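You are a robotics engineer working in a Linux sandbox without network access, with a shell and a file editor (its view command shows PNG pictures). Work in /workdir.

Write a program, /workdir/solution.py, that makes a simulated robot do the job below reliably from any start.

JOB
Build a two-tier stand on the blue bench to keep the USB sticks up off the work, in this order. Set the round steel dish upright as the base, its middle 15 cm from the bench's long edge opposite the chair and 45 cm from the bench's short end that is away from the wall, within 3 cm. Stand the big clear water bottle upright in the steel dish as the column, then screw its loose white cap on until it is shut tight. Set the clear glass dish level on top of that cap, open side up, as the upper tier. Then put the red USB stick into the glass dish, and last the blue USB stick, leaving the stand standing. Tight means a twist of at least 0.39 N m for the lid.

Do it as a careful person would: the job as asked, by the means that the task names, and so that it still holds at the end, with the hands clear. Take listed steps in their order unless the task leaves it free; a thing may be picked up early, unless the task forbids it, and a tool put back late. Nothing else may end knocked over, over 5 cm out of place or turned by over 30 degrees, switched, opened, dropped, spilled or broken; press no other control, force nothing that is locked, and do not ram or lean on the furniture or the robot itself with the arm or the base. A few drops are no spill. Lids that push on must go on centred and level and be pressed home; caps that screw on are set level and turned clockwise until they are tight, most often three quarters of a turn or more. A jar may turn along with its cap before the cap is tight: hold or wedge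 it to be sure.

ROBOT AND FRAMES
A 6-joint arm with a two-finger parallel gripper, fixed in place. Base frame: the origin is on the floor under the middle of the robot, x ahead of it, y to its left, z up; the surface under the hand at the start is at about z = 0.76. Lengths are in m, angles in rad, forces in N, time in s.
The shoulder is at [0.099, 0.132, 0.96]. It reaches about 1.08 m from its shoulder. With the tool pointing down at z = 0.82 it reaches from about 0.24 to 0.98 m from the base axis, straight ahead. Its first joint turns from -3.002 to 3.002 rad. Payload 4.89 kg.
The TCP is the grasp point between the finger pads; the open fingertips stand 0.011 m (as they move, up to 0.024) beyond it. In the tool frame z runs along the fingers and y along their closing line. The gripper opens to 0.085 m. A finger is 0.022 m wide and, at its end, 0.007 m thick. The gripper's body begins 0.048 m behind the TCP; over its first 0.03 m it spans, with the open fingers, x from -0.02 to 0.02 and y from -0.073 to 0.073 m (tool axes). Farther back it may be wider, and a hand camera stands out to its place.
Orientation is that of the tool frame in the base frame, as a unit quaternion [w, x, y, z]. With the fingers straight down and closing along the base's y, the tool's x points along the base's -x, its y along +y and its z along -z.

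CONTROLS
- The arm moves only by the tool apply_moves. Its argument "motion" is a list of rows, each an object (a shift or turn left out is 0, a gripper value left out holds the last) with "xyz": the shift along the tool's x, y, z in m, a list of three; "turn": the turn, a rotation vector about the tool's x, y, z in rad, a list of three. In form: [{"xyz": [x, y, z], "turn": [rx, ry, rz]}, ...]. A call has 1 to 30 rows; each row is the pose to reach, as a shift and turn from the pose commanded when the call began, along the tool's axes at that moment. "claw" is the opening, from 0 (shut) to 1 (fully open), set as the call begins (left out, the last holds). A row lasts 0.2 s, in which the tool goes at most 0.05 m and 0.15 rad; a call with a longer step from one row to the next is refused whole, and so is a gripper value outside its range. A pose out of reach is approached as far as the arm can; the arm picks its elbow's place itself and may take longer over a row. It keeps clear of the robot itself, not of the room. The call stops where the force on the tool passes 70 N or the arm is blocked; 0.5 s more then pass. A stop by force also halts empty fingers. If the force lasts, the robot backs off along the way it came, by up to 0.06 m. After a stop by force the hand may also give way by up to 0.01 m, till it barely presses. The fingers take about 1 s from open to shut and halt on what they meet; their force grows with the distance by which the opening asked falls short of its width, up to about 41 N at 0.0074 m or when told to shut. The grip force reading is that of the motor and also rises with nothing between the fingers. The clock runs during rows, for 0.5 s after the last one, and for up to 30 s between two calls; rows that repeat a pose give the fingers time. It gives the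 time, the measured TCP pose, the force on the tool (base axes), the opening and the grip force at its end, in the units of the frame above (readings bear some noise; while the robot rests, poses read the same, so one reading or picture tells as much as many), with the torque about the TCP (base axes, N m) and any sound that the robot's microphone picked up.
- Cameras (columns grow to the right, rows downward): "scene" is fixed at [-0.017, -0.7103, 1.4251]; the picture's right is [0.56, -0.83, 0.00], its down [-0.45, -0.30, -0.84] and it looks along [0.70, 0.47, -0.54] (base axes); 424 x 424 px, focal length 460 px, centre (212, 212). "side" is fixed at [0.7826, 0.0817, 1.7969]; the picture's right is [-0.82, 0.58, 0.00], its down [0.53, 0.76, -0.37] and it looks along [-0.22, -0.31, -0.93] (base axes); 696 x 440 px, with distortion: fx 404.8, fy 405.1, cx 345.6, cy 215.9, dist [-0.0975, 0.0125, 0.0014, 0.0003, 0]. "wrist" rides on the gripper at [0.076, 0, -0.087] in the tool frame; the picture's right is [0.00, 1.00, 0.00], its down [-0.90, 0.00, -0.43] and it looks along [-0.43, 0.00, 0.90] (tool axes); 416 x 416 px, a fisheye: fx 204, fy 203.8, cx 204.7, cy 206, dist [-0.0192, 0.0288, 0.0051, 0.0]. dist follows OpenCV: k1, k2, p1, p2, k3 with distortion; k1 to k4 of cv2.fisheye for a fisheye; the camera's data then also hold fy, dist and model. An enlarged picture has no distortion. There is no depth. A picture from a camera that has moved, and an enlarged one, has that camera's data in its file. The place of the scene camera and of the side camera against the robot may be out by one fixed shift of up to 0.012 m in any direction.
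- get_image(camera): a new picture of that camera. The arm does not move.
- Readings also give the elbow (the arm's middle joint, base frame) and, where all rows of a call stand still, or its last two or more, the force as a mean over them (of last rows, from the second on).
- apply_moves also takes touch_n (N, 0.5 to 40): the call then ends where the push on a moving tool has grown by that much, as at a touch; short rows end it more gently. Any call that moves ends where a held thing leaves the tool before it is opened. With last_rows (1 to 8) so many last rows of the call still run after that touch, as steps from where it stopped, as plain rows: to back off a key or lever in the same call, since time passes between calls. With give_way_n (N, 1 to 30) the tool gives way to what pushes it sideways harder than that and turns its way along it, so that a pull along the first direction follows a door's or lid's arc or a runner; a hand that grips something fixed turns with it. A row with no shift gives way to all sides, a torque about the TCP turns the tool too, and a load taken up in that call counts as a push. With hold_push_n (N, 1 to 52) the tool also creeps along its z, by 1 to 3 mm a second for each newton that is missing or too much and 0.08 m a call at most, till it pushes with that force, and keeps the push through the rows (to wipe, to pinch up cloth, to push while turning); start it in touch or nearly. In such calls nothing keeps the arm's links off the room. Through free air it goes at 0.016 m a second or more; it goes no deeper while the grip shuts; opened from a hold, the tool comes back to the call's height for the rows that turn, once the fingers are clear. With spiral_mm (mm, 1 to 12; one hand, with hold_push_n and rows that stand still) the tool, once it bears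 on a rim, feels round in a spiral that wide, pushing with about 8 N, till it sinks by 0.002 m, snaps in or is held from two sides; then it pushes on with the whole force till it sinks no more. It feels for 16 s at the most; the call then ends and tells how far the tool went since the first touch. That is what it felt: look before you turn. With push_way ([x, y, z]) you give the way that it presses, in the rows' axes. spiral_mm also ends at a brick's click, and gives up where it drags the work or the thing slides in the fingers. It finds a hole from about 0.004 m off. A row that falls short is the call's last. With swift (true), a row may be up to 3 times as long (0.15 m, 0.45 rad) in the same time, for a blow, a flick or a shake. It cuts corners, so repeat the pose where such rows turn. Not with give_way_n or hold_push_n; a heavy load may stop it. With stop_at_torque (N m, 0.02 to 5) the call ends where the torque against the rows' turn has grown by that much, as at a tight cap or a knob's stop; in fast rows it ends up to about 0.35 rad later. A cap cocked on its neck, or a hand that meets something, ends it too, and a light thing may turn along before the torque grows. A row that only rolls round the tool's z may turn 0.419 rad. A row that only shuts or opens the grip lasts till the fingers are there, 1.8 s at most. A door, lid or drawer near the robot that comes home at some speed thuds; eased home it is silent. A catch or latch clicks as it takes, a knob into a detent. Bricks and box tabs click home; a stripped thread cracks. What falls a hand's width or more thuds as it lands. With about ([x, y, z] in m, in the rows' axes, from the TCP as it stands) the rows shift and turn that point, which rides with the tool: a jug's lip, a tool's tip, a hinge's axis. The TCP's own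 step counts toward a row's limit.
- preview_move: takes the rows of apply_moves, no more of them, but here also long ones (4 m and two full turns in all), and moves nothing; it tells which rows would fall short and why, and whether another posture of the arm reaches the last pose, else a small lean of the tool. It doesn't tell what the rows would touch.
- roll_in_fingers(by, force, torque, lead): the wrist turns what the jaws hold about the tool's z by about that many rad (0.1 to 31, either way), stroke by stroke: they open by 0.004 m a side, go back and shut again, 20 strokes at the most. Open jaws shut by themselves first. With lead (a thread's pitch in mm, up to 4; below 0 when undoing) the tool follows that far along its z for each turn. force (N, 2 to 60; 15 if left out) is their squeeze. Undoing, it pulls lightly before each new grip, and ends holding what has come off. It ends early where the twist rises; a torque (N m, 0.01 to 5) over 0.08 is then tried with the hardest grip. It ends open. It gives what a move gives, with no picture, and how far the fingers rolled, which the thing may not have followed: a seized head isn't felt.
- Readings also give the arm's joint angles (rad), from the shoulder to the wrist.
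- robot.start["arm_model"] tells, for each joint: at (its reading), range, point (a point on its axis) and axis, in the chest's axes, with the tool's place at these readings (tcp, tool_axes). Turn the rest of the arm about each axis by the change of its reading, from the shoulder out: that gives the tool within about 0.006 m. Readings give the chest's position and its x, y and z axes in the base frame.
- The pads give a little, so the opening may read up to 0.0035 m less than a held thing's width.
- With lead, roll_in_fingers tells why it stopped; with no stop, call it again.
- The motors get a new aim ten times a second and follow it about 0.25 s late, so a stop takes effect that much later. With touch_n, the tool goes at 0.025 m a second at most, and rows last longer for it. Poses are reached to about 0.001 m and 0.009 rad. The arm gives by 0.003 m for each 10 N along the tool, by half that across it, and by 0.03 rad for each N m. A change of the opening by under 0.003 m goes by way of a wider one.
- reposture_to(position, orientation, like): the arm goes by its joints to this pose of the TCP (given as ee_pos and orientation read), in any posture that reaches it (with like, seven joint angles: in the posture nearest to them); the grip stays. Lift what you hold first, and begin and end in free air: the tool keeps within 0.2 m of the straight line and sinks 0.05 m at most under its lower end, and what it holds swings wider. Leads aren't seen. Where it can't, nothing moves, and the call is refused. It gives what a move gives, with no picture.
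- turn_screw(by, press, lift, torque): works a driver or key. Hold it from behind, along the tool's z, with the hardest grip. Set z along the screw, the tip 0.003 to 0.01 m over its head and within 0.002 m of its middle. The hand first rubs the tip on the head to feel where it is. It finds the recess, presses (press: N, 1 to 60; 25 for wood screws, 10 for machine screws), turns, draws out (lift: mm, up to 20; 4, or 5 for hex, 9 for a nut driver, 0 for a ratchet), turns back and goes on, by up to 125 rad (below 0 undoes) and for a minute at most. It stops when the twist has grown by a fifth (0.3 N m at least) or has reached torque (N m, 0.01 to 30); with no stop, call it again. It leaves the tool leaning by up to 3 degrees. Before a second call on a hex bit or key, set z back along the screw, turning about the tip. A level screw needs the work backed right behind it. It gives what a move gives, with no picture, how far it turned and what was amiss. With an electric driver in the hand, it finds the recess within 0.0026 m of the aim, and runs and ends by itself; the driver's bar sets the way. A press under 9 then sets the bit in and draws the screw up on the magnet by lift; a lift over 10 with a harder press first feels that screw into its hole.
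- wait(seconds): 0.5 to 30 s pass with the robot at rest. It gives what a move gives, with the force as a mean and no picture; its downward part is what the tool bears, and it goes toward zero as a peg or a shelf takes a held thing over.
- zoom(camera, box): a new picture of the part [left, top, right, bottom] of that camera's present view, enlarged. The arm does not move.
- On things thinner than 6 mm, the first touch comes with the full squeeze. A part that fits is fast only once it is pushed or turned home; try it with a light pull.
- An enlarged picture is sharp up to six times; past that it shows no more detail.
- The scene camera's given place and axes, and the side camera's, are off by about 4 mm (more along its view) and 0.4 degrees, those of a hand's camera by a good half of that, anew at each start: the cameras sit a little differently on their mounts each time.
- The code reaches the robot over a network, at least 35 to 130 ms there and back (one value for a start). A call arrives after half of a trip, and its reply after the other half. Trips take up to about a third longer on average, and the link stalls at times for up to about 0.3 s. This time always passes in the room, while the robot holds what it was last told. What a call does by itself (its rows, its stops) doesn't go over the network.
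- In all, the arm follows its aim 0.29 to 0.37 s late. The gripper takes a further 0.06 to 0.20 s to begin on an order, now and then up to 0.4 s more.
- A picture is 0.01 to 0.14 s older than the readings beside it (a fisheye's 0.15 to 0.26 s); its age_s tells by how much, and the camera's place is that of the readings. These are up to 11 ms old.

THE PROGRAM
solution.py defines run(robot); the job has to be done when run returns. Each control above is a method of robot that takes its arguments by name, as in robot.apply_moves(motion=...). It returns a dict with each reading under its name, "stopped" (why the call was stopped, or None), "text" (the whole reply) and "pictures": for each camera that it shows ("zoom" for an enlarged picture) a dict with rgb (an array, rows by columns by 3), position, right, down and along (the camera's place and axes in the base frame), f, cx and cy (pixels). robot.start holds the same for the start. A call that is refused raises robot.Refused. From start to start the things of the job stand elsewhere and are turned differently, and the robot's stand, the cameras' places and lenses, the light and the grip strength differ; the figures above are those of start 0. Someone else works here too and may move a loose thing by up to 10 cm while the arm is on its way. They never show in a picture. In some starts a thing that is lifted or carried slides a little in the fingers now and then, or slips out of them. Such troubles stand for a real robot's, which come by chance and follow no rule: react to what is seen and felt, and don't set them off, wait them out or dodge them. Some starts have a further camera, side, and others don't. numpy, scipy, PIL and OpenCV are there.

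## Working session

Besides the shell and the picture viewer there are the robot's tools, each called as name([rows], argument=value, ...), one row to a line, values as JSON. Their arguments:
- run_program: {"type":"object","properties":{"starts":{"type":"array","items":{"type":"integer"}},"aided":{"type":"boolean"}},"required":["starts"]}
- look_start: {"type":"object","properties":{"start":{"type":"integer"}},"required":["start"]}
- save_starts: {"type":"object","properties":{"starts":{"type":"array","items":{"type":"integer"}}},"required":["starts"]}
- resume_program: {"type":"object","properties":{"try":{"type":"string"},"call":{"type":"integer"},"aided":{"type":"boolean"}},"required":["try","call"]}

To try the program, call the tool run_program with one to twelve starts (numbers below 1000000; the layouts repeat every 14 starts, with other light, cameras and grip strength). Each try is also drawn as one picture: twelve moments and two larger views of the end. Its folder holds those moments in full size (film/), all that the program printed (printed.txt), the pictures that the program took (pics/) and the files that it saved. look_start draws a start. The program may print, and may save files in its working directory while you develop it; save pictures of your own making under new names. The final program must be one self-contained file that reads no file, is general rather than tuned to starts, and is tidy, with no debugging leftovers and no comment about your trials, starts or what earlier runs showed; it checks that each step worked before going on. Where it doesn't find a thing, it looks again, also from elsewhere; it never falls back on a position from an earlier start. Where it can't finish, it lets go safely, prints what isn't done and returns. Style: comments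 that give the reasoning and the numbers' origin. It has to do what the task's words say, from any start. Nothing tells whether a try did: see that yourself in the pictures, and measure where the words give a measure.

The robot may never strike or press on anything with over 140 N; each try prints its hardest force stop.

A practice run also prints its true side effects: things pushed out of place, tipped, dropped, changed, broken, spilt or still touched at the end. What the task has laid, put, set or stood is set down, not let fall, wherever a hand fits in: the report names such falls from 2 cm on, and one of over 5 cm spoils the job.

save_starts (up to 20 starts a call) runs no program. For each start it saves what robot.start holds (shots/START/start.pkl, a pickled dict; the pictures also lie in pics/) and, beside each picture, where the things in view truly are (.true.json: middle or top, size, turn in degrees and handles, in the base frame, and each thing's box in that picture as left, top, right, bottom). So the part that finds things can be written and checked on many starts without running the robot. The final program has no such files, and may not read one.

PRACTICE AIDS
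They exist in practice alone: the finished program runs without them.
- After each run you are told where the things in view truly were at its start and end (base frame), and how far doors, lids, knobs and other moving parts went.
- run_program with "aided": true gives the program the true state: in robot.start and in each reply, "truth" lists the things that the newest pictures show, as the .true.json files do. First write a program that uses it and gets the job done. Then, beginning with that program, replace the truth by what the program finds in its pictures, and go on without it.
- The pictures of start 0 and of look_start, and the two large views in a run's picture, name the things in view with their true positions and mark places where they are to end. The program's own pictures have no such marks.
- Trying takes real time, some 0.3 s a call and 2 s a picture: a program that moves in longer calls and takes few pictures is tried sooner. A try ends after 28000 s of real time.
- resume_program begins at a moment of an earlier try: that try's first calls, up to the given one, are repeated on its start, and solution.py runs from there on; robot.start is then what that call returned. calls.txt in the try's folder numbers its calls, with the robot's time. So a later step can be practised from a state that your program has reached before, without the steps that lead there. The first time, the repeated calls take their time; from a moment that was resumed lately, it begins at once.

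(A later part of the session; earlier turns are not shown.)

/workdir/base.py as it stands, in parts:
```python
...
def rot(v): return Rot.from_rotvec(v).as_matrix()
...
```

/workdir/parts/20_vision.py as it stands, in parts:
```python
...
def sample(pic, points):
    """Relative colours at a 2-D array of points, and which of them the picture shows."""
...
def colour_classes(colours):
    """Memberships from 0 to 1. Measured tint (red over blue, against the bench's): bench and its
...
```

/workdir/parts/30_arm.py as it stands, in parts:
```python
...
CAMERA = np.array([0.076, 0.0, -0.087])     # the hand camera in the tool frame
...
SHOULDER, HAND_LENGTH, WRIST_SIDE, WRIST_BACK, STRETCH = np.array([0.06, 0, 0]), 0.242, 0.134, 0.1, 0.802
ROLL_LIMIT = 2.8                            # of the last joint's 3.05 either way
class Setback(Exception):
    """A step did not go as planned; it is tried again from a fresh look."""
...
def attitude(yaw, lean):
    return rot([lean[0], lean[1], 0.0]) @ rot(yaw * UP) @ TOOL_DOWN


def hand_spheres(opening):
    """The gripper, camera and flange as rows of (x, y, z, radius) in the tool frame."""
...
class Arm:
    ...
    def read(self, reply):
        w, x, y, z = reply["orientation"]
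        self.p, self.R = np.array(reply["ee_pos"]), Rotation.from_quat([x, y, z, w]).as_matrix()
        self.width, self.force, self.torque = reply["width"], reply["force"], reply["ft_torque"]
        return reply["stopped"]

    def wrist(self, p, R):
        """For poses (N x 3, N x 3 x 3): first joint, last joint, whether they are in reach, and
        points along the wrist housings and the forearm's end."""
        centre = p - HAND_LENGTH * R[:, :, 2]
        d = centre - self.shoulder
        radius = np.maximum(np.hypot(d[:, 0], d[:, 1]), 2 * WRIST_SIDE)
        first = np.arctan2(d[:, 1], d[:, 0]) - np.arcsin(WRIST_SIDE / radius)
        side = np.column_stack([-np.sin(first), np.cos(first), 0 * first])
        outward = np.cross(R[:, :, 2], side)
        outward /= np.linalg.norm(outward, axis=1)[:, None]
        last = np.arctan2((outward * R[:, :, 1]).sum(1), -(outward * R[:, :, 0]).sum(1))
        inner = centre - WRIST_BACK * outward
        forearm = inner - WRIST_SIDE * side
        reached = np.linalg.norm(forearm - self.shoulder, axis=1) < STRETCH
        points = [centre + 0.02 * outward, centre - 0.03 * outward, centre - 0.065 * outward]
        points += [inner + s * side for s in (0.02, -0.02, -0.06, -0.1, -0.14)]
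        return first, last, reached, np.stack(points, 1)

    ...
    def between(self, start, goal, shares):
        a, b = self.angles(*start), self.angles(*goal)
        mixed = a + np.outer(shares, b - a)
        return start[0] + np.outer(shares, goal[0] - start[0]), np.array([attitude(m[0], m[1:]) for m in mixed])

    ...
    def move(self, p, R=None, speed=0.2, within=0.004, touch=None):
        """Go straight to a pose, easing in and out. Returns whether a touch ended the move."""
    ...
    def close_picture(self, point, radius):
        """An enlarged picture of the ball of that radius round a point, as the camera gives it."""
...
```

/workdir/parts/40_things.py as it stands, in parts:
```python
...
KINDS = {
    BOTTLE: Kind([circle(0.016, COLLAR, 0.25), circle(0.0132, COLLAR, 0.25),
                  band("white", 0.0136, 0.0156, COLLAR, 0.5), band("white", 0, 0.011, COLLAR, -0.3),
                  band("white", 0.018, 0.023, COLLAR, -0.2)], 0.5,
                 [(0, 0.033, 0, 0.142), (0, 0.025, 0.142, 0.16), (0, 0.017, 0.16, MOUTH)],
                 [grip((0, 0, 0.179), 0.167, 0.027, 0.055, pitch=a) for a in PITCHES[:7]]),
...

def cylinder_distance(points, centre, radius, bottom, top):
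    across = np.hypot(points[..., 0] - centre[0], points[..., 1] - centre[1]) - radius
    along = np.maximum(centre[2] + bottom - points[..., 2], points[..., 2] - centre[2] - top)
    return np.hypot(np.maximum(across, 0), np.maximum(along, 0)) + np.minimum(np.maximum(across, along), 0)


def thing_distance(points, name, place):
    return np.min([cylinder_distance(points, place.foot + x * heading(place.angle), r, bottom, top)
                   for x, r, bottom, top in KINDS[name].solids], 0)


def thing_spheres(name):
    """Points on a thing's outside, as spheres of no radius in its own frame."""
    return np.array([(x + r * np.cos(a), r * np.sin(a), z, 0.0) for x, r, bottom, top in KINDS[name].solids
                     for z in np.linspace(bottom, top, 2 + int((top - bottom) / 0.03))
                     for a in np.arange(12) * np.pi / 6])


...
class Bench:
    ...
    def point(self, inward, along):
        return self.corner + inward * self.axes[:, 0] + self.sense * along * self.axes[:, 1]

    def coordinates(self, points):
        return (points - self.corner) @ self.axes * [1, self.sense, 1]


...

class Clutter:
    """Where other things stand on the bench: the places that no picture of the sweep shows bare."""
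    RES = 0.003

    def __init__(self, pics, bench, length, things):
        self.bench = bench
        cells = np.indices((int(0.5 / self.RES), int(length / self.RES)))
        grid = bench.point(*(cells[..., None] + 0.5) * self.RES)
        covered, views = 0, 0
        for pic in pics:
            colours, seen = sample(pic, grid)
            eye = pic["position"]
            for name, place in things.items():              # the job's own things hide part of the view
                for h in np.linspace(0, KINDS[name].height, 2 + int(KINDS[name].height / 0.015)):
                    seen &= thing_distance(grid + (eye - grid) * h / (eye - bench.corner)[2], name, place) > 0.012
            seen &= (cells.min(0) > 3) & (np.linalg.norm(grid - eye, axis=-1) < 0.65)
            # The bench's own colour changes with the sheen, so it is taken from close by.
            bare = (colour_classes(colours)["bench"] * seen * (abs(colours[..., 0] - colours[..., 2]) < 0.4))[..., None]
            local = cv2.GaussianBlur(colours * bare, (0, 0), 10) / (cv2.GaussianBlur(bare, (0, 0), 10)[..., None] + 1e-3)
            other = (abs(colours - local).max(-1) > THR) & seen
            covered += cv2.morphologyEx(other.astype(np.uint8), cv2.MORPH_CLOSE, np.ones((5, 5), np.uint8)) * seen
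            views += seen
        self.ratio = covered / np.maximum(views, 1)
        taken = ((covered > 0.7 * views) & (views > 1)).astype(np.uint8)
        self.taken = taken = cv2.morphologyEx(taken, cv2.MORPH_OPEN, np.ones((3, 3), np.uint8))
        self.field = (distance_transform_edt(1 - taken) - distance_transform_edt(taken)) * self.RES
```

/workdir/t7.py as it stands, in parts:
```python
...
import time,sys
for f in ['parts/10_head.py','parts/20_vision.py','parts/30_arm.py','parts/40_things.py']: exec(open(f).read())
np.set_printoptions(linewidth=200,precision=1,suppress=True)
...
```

View /workdir/v/a.png

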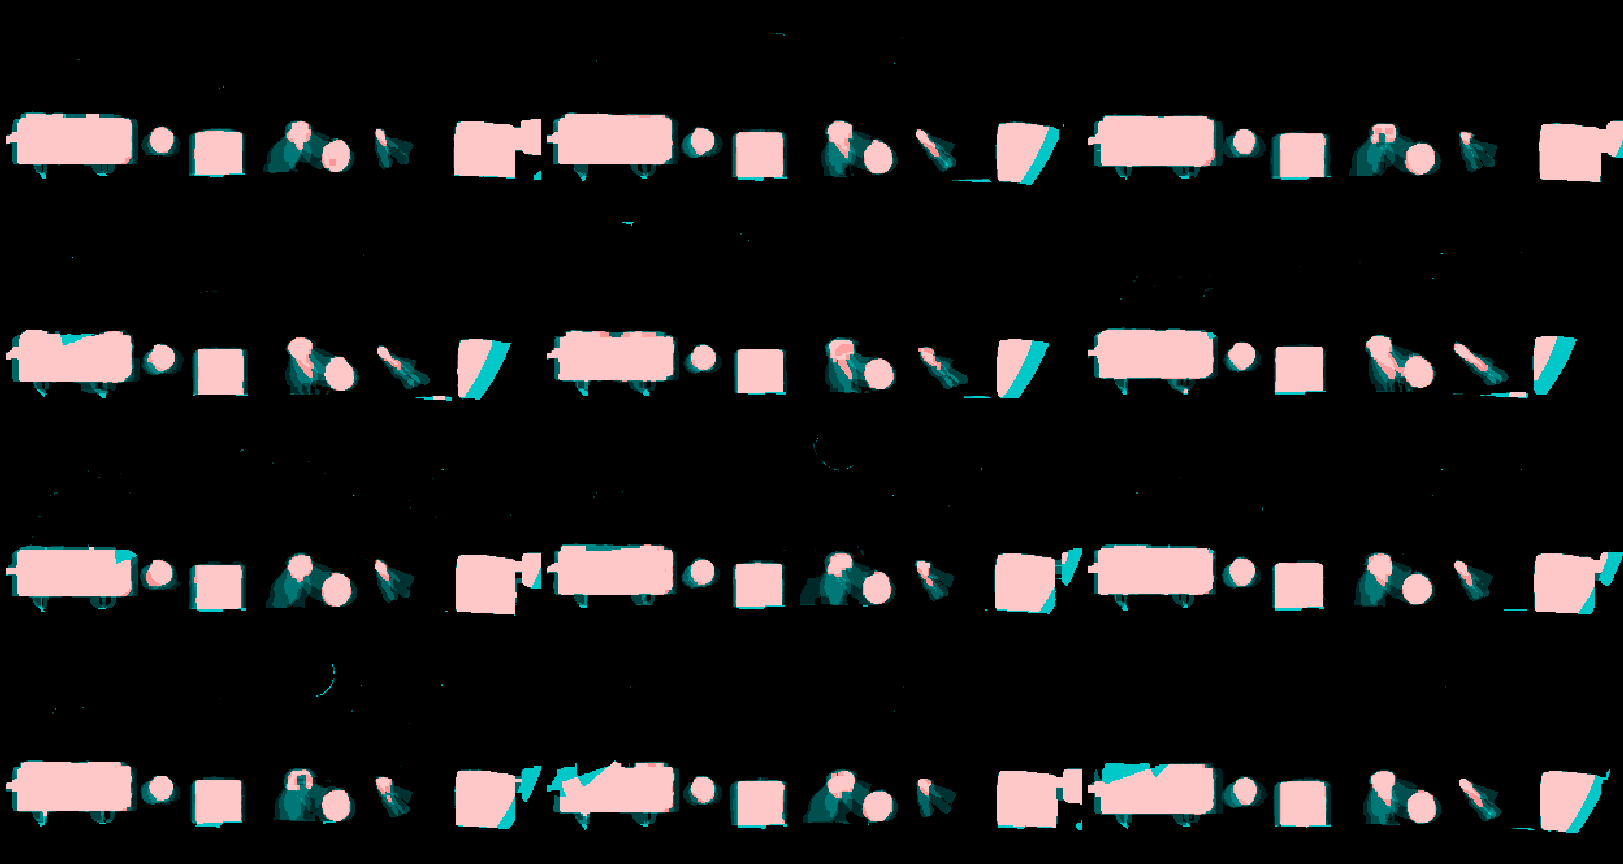

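```bash
cd /workdir; python - <<'E'
s=open('parts/40_things.py').read()
i=s.index('class Clutter')
s=s[:i]+'''class Clutter:
    """Where other things stand on the bench: the places that the sweep's pictures don't show bare."""
    RES, DEPTH = 0.003, 0.4     # beyond that depth the sweep sees nothing, so all counts as taken

    def __init__(self, pics, bench, length, things):
        self.bench = bench
        cells = np.indices((int(self.DEPTH / self.RES), int(length / self.RES)))
        grid = bench.point(*(cells[..., None] + 0.5) * self.RES)
        covered, views = 0, 0
        for pic in pics:
            colours, seen = sample(pic, grid)
            eye = pic["position"]
            seen &= (cells.min(0) > 4) & (np.linalg.norm(grid - eye, axis=-1) < 0.65)
            for name, place in things.items():              # the job's own things hide part of the view
                for h in np.linspace(0, KINDS[name].height, 2 + int(KINDS[name].height / 0.015)):
                    seen &= thing_distance(grid + (eye - grid) * h / (eye - bench.corner)[2], name, place) > 0.012
            # The bench's own colour changes with the sheen, so it is taken from close by.
            bare = colour_classes(colours)["bench"] * seen * (abs(colours[..., 0] - colours[..., 2]) < 0.4)
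            local = cv2.GaussianBlur(colours * bare[..., None], (0, 0), 10)
            local /= cv2.GaussianBlur(bare, (0, 0), 10)[..., None] + 1e-3
            other = (abs(colours - local).max(-1) > 0.18) & seen    # stains and shadows stay under 0.18
            covered += cv2.morphologyEx(other.astype(np.uint8), cv2.MORPH_CLOSE, np.ones((5, 5), np.uint8)) * seen
            views += seen
        taken = cv2.morphologyEx((covered > 0.6 * views).astype(np.uint8), cv2.MORPH_OPEN, np.ones((3, 3), np.uint8))
        taken[-1] = 1
        self.field = (distance_transform_edt(1 - taken) - distance_transform_edt(taken)) * self.RES

    def distance(self, points, height=np.inf):
        """How far points are from the clutter, if all of it is that high."""
        where = self.bench.coordinates(points)
        across = map_coordinates(self.field, np.moveaxis(where[..., :2] / self.RES - 0.5, -1, 0), order=1,
                                 mode="nearest")
        return prism_distance(across, where[..., 2] - height)
'''
s=s.replace('''def cylinder_distance(points, centre, radius, bottom, top):
    across = np.hypot(points[..., 0] - centre[0], points[..., 1] - centre[1]) - radius
    along = np.maximum(centre[2] + bottom - points[..., 2], points[..., 2] - centre[2] - top)
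    return np.hypot(np.maximum(across, 0), np.maximum(along, 0)) + np.minimum(np.maximum(across, along), 0)
''','''def prism_distance(across, along):
    """Signed distance to an upright prism, from those to its outline and to its ends."""
    return np.hypot(np.maximum(across, 0), np.maximum(along, 0)) + np.minimum(np.maximum(across, along), 0)


def cylinder_distance(points, centre, radius, bottom, top):
    d = points - centre
    return prism_distance(np.hypot(d[..., 0], d[..., 1]) - radius, np.maximum(bottom - d[..., 2], d[..., 2] - top))
''')
open('parts/40_things.py','w').write(s)
s=open('parts/30_arm.py').read()
s=s.replace('''first joint, last joint, whether they are in reach, and
        points along''','''first joint, last joint, the reach left to spare, and
        points along''').replace("reached = np.linalg.norm(forearm - self.shoulder, axis=1) < STRETCH","spare = STRETCH - np.linalg.norm(forearm - self.shoulder, axis=1)").replace("return first, last, reached, np.stack(points, 1)","return first, last, spare, np.stack(points, 1)")
open('parts/30_arm.py','w').write(s)
E
cat > parts/50_plan.py <<'E'


# ------------------------------------------------------------------------------------ planning

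# The clutter's heights aren't measured. Plugs and tins reach LOW, and that must be kept clear of;
# bottles reach TALL, and the hand keeps clear of that too wherever it has the choice.
LOW, TALL = 0.058, 0.14
HOUSING = 0.047                 # radius of the arm's wrist housings
AZIMUTHS = np.arange(24) * np.pi / 12


class Planner:
    """Knows what stands where, picks poses that keep clear of it, and takes the hand there."""

    def __init__(self, arm):
        self.arm = arm
        self.things = {}        # name: Place, for what stands; the held thing is not among them
        self.clutter = None
        self.level = 0.76       # the bench's top as the task gives it, until it is measured
        self.load = None        # name and Grip of the held thing

    def gaps(self, p, R, opening, things):
        """For N poses, the least distance of hand, wrist and load from each obstacle."""
        spheres = hand_spheres(opening)
        if self.load:
            name, held = self.load
            load = thing_spheres(name)
            spheres = np.vstack([spheres, np.column_stack([(load[:, :3] - held.p) @ held.R, load[:, 3]])])
        housings = self.arm.wrist(p, R)[3]
        points = np.concatenate([p[:, None] + np.einsum("nij,mj->nmi", R, spheres[:, :3]), housings], 1)
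        radii = np.r_[spheres[:, 3], np.full(housings.shape[1], HOUSING)]
        distances = {name: thing_distance(points, name, place) for name, place in things.items()}
        distances["bench"] = points[..., 2] - self.level
        if self.clutter:
            distances.update(low=self.clutter.distance(points, LOW), tall=self.clutter.distance(points, TALL))
        return {name: (d - radii).min(1) for name, d in distances.items()}

    def raised(self, p, R, height):
        """Poses lifted to at least that height, and drawn in where the arm is too short up there."""
        p = np.column_stack([p[:, :2], np.maximum(p[:, 2], height)])
        for _ in range(4):
            inward = (self.arm.shoulder - p) * [1, 1, 0]
            short = np.maximum(-self.arm.wrist(p, R)[2], 0)
            p = p + 1.3 * short[:, None] * inward / np.linalg.norm(inward, axis=1)[:, None]
        return p

    def choose(self, p, R, cost, opening, things=None, hover=0.0):
        """The index of the best of N poses and its least gap, or None. The hand comes down to a
        pose from above, so the whole column over it counts."""
        things = self.things if things is None else things
        p, R = np.asarray(p), np.asarray(R)
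        _, roll, spare, _ = self.arm.wrist(p, R)
        usable = np.flatnonzero((abs(roll) < ROLL_LIMIT) & (spare > 0) & (self.arm.wrist(p + hover * UP, R)[2] > 0))
        if not len(usable):
            return None
        p, R = p[usable], R[usable]
        column = [self.gaps(self.raised(p, R, p[:, 2] + h), R, opening, things) for h in np.arange(0, 0.26, 0.025)]
        gaps = {name: np.min([g[name] for g in column], 0) for name in column[0] if name != "bench"}
        doubt = np.exp(-np.maximum(gaps.pop("tall", np.inf), -0.02) / 0.015)
        # What can be toppled gets a wider berth than what lies flat.
        gap = np.min([g - (0.006 if self.is_high(name, things) else 0.001) for name, g in gaps.items()]
                     + [np.full(len(p), 0.1)], 0)
        turn = Rotation.from_matrix(self.arm.R.T @ R).magnitude()
        total = np.asarray(cost)[usable] + 3 * np.exp(-gap / 0.012) + 0.5 * doubt + 0.04 * (turn + abs(roll[usable]))
        best = np.where(gap > 0, total, np.inf).argmin()
        return (usable[best], gap[best]) if gap[best] > 0 else None

    def is_high(self, name, things):
        return name in things and things[name].foot[2] + KINDS[name].height > self.level + 0.1

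    def travel(self, p, R, within=0.004):
        """Up, across at the lowest height that clears everything, and down."""
        arm = self.arm
        ends, turns = np.array([arm.p, p]), np.array([arm.R, R])
        for height in np.r_[0, ends[:, 2].min() + np.arange(0.01, 0.45, 0.01)]:
            up, over = self.raised(ends, turns, height)
            path = arm.between((up, arm.R), (over, R), np.linspace(0, 1, 40))
            gaps = self.gaps(*path, max(arm.opening, arm.width), self.things)
            if arm.wrist(*path)[2].min() > -0.008 and all(
                    g.min() > (0.03 if self.is_high(name, self.things) else 0.012) for name, g in gaps.items()):
                break
        else:
            raise Setback("there is no clear way")
        speed = 0.12 if self.load else 0.22     # gently with a load: the bottle is open
        if np.linalg.norm(up - arm.p) > 0.002:
            arm.move(up, speed=speed)
        if np.linalg.norm(over - p) > 0.002:
            arm.move(over, R, speed)
        arm.move(p, R, speed, within)

    def view(self, point, distance, radius):
        """An enlarged picture of a point, from as nearly above as the reach allows."""
        outward = (point - self.arm.shoulder) * [1, 1, 0]
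        axis = np.cross(outward / np.linalg.norm(outward), UP)
        leans = np.repeat([0.0, 0.15, 0.3, 0.45, 0.6, 0.8], len(AZIMUTHS))
        R = np.array([attitude(yaw, lean * axis) for yaw, lean in zip(np.resize(AZIMUTHS, len(leans)), leans)])
        p = point - R @ (CAMERA + [0, 0, distance])
        choice = self.choose(p, R, 2 * leans, self.arm.opening)
        if choice is None:
            raise Setback("there is no clear place to look from")
        self.travel(p[choice[0]], R[choice[0]])
        return self.arm.close_picture(point, radius)

    def grasp(self, name, things=None, final_only=False):
        """The best Grip on a thing, the angle of the thing's frame for it, and its gap; or None."""
        things = dict(self.things if things is None else things)
        place, kind = things.pop(name), KINDS[name]
        choices = []
        for opening in {g.opening for g in kind.grips}:
            options = [(g, a) for g in kind.grips if g.opening == opening and (g.final or not final_only)
                       for a in (AZIMUTHS if kind.round else [place.angle])]
            if options:
                p, R = zip(*(g.pose(place.foot, rot(a * UP)) for g, a in options))
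                choice = self.choose(p, R, [g.cost for g, _ in options], opening, things, HOVER)
                if choice:
                    choices.append((*options[choice[0]], choice[1]))
        return min(choices, key=lambda c: c[0].cost + 3 * np.exp(-c[2] / 0.012), default=None)

    def free_place(self, name, near, things):
        """The nearest spot on the bench with room for a hand all round it."""
        inward, along = np.meshgrid(np.arange(0.06, 0.3, 0.01), np.arange(0.06, 1.3, 0.01))
        points = self.clutter.bench.point(inward.reshape(-1, 1), along.reshape(-1, 1))
        room = self.clutter.distance(points) - 0.015
        for other, place in things.items():
            if other != name:
                level = points + (place.foot[2] - self.level) * UP
                room = np.minimum(room, thing_distance(level, other, place) - 0.07 * self.is_high(other, things))
        too_far = np.maximum(np.linalg.norm((points - self.arm.shoulder)[:, :2], axis=1) - 0.82, 0)
        lack = np.maximum(KINDS[name].radius + 0.04 - room, 0)
        return points[(np.linalg.norm(points - near, axis=1) + 30 * (lack + too_far)).argmin()]
E
cat runs/008_start0/printed.txt | tail -30; cat p3.py; ls runs/009_start0; sed -n 1,200p base.py | grep -n "def " 
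```

```text
touch 82.5 [0.7126, -0.1037, 0.9796] F [-0.8, -0.2, 1.1] M [-0.01, -0.03, -0.01] w 0.0163 j6 -1.553 L ([0.714, -0.105, 0.948], -25.0, 0) B ([0.714, -0.105, 0.858], -76.0, 0) S -84.0 stopped in row 3: the force on the tool changed by as much a []
push 85.4 [0.7129, -0.1039, 0.9783] F [-6.0, 2.3, 50.6] M [0.06, 0.27, 0.01] w 0.0172 j6 -1.555 L ([0.716, -0.106, 0.947], -25.0, 0) B ([0.715, -0.105, 0.858], -76.0, 1) S -84.0  []
turn 87.2 [0.7137, -0.1028, 0.9782] F [-3.6, 3.5, 50.4] M [0.11, 0.26, 0.27] w 0.0172 j6 -1.363 L ([0.716, -0.105, 0.947], -35.0, 0) B ([0.716, -0.105, 0.858], -81.0, 0) S -85.0  []
turn 88.8 [0.7151, -0.1029, 0.9781] F [-1.3, 3.8, 52.1] M [0.04, 0.06, 0.46] w 0.0172 j6 -1.164 L ([0.718, -0.106, 0.947], -45.0, 0) B ([0.718, -0.105, 0.858], -88.0, 0) S -90.0  []
turn 90.4 [0.7153, -0.1033, 0.978] F [-1.5, 3.8, 51.5] M [-0.02, 0.14, 0.36] w 0.0176 j6 -0.97 L ([0.718, -0.106, 0.947], -52.0, 0) B ([0.718, -0.106, 0.858], -94.0, 0) S -91.0  []
turn 92.9 [0.7158, -0.1037, 0.978] F [0.6, 2.5, 54.9] M [0.03, 0.1, 0.39] w 0.0181 j6 -0.764 L ([0.718, -0.107, 0.947], -62.0, 0) B ([0.718, -0.106, 0.858], -104.0, 0) S -91.0  []
turn 94.7 [0.7158, -0.1042, 0.9774] F [0.2, 2.1, 56.1] M [0.05, 0.18, 0.38] w 0.0184 j6 -0.569 L ([0.718, -0.106, 0.947], -65.0, 0) B ([0.718, -0.106, 0.858], -106.0, 0) S -92.0  []
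turn 97.2 [0.7154, -0.1045, 0.977] F [-0.7, 0.8, 56.8] M [-0.03, 0.22, 0.41] w 0.0192 j6 -0.365 L ([0.718, -0.106, 0.947], -66.0, 0) B ([0.718, -0.106, 0.858], -107.0, 0) S -92.0  []
turn 98.8 [0.7154, -0.105, 0.9768] F [-0.4, -1.8, 56.8] M [-0.03, 0.21, 0.36] w 0.02 j6 -0.166 L ([0.718, -0.106, 0.947], -67.0, 0) B ([0.718, -0.106, 0.858], -108.0, 0) S -92.0  []
up 102.3 [0.713, -0.1043, 0.9795] F [0.3, -0.1, 0.7] M [-0.03, -0.01, 0.0] w 0.0159 j6 -0.154 L ([0.717, -0.106, 0.947], -68.0, 0) B ([0.718, -0.106, 0.858], -109.0, 0) S -93.0 stopped in row 1: the held thing left the tool; the commande []
touch 110.8 [0.7173, -0.1062, 0.9794] F [-0.1, 0.1, 1.4] M [0.01, -0.01, 0.02] w 0.0221 j6 -1.56 L ([0.718, -0.106, 0.947], -68.0, 0) B ([0.718, -0.106, 0.858], -109.0, 0) S -93.0 stopped in row 8: the force on the tool changed by as much a []
push 113.2 [0.718, -0.1067, 0.9781] F [-5.8, 2.9, 52.0] M [0.15, 0.24, 0.01] w 0.0239 j6 -1.559 L ([0.72, -0.107, 0.947], -68.0, 0) B ([0.719, -0.107, 0.858], -109.0, 1) S -93.0  []
turn 115.0 [0.7192, -0.1057, 0.9782] F [-0.3, 4.3, 50.3] M [0.09, 0.09, 0.38] w 0.0243 j6 -1.377 L ([0.721, -0.106, 0.947], -78.0, 0) B ([0.721, -0.106, 0.858], -119.0, 0) S -100.0  []
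turn 116.5 [0.7204, -0.1065, 0.9781] F [-0.2, 2.5, 53.2] M [0.03, 0.0, 0.43] w 0.0246 j6 -1.18 L ([0.722, -0.108, 0.947], -89.0, 0) B ([0.722, -0.107, 0.858], -130.0, 0) S -107.0  []
turn 118.1 [0.7202, -0.1066, 0.9782] F [2.2, 3.9, 51.8] M [0.0, 0.08, 0.42] w 0.0244 j6 -0.979 L ([0.722, -0.108, 0.947], -100.0, 0) B ([0.722, -0.108, 0.858], -141.0, 0) S -108.0  []
turn 120.9 [0.7204, -0.107, 0.9781] F [0.8, -0.1, 55.3] M [-0.12, 0.0, 0.52] w 0.0245 j6 -0.78 L ([0.722, -0.109, 0.947], -111.0, 0) B ([0.722, -0.109, 0.858], -151.0, 0) S -109.0  []
turn 122.5 [0.7204, -0.1073, 0.9783] F [1.0, 1.3, 55.6] M [-0.1, 0.12, 0.49] w 0.0245 j6 -0.576 L ([0.722, -0.109, 0.947], -123.0, 0) B ([0.722, -0.109, 0.858], -162.0, 0) S -110.0  []
turn 125.0 [0.7203, -0.1078, 0.9782] F [0.5, 2.1, 58.8] M [-0.17, 0.18, 0.5] w 0.0245 j6 -0.382 L ([0.721, -0.109, 0.947], -134.0, 0) B ([0.722, -0.109, 0.858], -174.0, 0) S -111.0  []
turn 126.6 [0.7204, -0.1077, 0.9783] F [0.9, 0.2, 59.5] M [-0.12, 0.2, 0.52] w 0.0238 j6 -0.182 L ([0.721, -0.109, 0.947], -145.0, 0) B ([0.721, -0.109, 0.858], 176.0, 0) S -111.0  []
up 129.3 [0.7186, -0.107, 0.9794] F [0.2, 0.4, 3.1] M [-0.02, -0.04, 0.0] w 0.0218 j6 -0.162 L ([0.719, -0.108, 0.948], -146.0, 1) B ([0.72, -0.108, 0.858], 174.0, 1) S -112.0  []
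touch 138.0 [0.7193, -0.1082, 0.9797] F [-0.5, -0.2, 0.9] M [-0.02, 0.0, 0.0] w 0.0078 j6 -1.566 L ([0.721, -0.109, 0.947], -146.0, 0) B ([0.721, -0.109, 0.858], 174.0, 0) S -112.0 stopped in row 8: the force on the tool changed by as much a []
push 140.4 [0.7195, -0.1085, 0.9787] F [-3.7, 2.2, 52.3] M [0.14, 0.16, -0.03] w 0.0082 j6 -1.566 L ([0.722, -0.109, 0.947], -146.0, 0) B ([0.722, -0.109, 0.858], 174.0, 0) S -112.0  []
turn 142.1 [0.7209, -0.1077, 0.9785] F [-2.6, 4.1, 52.0] M [0.07, 0.1, 0.36] w 0.0082 j6 -1.384 L ([0.723, -0.109, 0.947], -156.0, 0) B ([0.723, -0.108, 0.858], 165.0, 0) S -112.0  []
turn 143.6 [0.7214, -0.1084, 0.9788] F [0.6, 3.2, 51.0] M [0.01, -0.02, 0.38] w 0.0084 j6 -1.182 L ([0.724, -0.11, 0.947], -163.0, 0) B ([0.724, -0.109, 0.858], 158.0, 0) S -116.0  []
turn 145.2 [0.7213, -0.108, 0.9787] F [0.2, 3.1, 51.2] M [-0.03, 0.03, 0.4] w 0.0084 j6 -0.976 L ([0.724, -0.11, 0.947], -174.0, 0) B ([0.724, -0.109, 0.858], 147.0, 0) S -117.0  []
turn 147.8 [0.7216, -0.1088, 0.9787] F [1.5, 2.4, 56.5] M [-0.07, 0.11, 0.42] w 0.0085 j6 -0.784 L ([0.724, -0.11, 0.947], 177.0, 1) B ([0.724, -0.11, 0.858], 138.0, 0) S -117.0  []
turn 149.3 [0.7218, -0.109, 0.9784] F [2.5, 0.5, 54.8] M [-0.14, 0.07, 0.41] w 0.0085 j6 -0.579 L ([0.724, -0.11, 0.947], 176.0, 0) B ([0.724, -0.11, 0.858], 136.0, 0) S -118.0  []
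turn 151.9 [0.7222, -0.1097, 0.9785] F [2.6, -1.5, 57.3] M [-0.22, 0.17, 0.4] w 0.0087 j6 -0.377 L ([0.723, -0.11, 0.947], 174.0, 1) B ([0.724, -0.11, 0.858], 135.0, 0) S -118.0  []
turn 153.5 [0.7216, -0.1105, 0.9785] F [0.1, -2.2, 58.8] M [-0.25, 0.23, 0.38] w 0.0087 j6 -0.18 L ([0.722, -0.11, 0.947], 168.0, 0) B ([0.723, -0.11, 0.858], 129.0, 0) S -119.0  []
up 156.2 [0.719, -0.109, 0.9801] F [0.2, -1.1, 4.1] M [-0.03, -0.06, 0.01] w 0.0069 j6 -0.169 L ([0.72, -0.108, 0.948], 167.0, 1) B ([0.721, -0.109, 0.858], 128.0, 1) S -119.0  []
def run(robot):
    A=Arm(robot); o=robot.start
    robot.get_image(camera='scene')
    brief(A,'start')
    A.go(A.cp+[0,0,.001]); 
    A.grip(.05,2); A.sync(); brief(A,'open')
    for w in (.016,.022,.008):
        l=np.array(tr(A.o,L)['centre'])
        A.go([l[0],l[1],.995],step=.01); A.go([l[0],l[1],.995],down(0)); A.go([l[0],l[1],.995],down(1.2)); A.grip(w,2)
        A.go(A.cp+[0,0,-.025],step=.003,touch_n=4); brief(A,'touch')
        o=A.take(robot.apply_moves(motion=[{}]*8,hold_push_n=52)); A.sync(); brief(A,'push')
        zoomat(A,'scene',[*l[:2],.96],25)
        for k in range(3):
            rows=[{'turn':[0,0,.05*i]} for i in range(1,5)]
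            o=A.take(robot.apply_moves(motion=rows,hold_push_n=52)); brief(A,'turn')
            if o['stopped']: break
        for k in range(2):
            o=A.take(robot.apply_moves(motion=[{'xyz':[0,0,.002]}])); brief(A,'deeper')
            for j in range(2):
                rows=[{'turn':[0,0,.05*i]} for i in range(1,5)]
                o=A.take(robot.apply_moves(motion=rows)); brief(A,'turn')
        A.sync(); A.go(A.cp+[0,0,.02],step=.005); A.go(A.cp+[0,0,.01]); A.sync(); brief(A,"up")
calls.txt
data.pkl
film
film.png
pics
printed.txt
solution.py
6:def rot(v): return Rot.from_rotvec(v).as_matrix()
7:def attitude(yaw, lean=(0,0)): return rot([lean[0],lean[1],0])@rot([0,0,yaw])@DOWN
9:    def __init__(s, robot):
13:    def take(s,o):
19:    def go(s,p=None,yaw=None,lean=None,v=.22,tol=.004,hold=0,**kw):
30:    def grip(s,w,rows=1):
32:    def cam(s):
35:    def zoom(s,P,r):
39:def project(pic,P):
```

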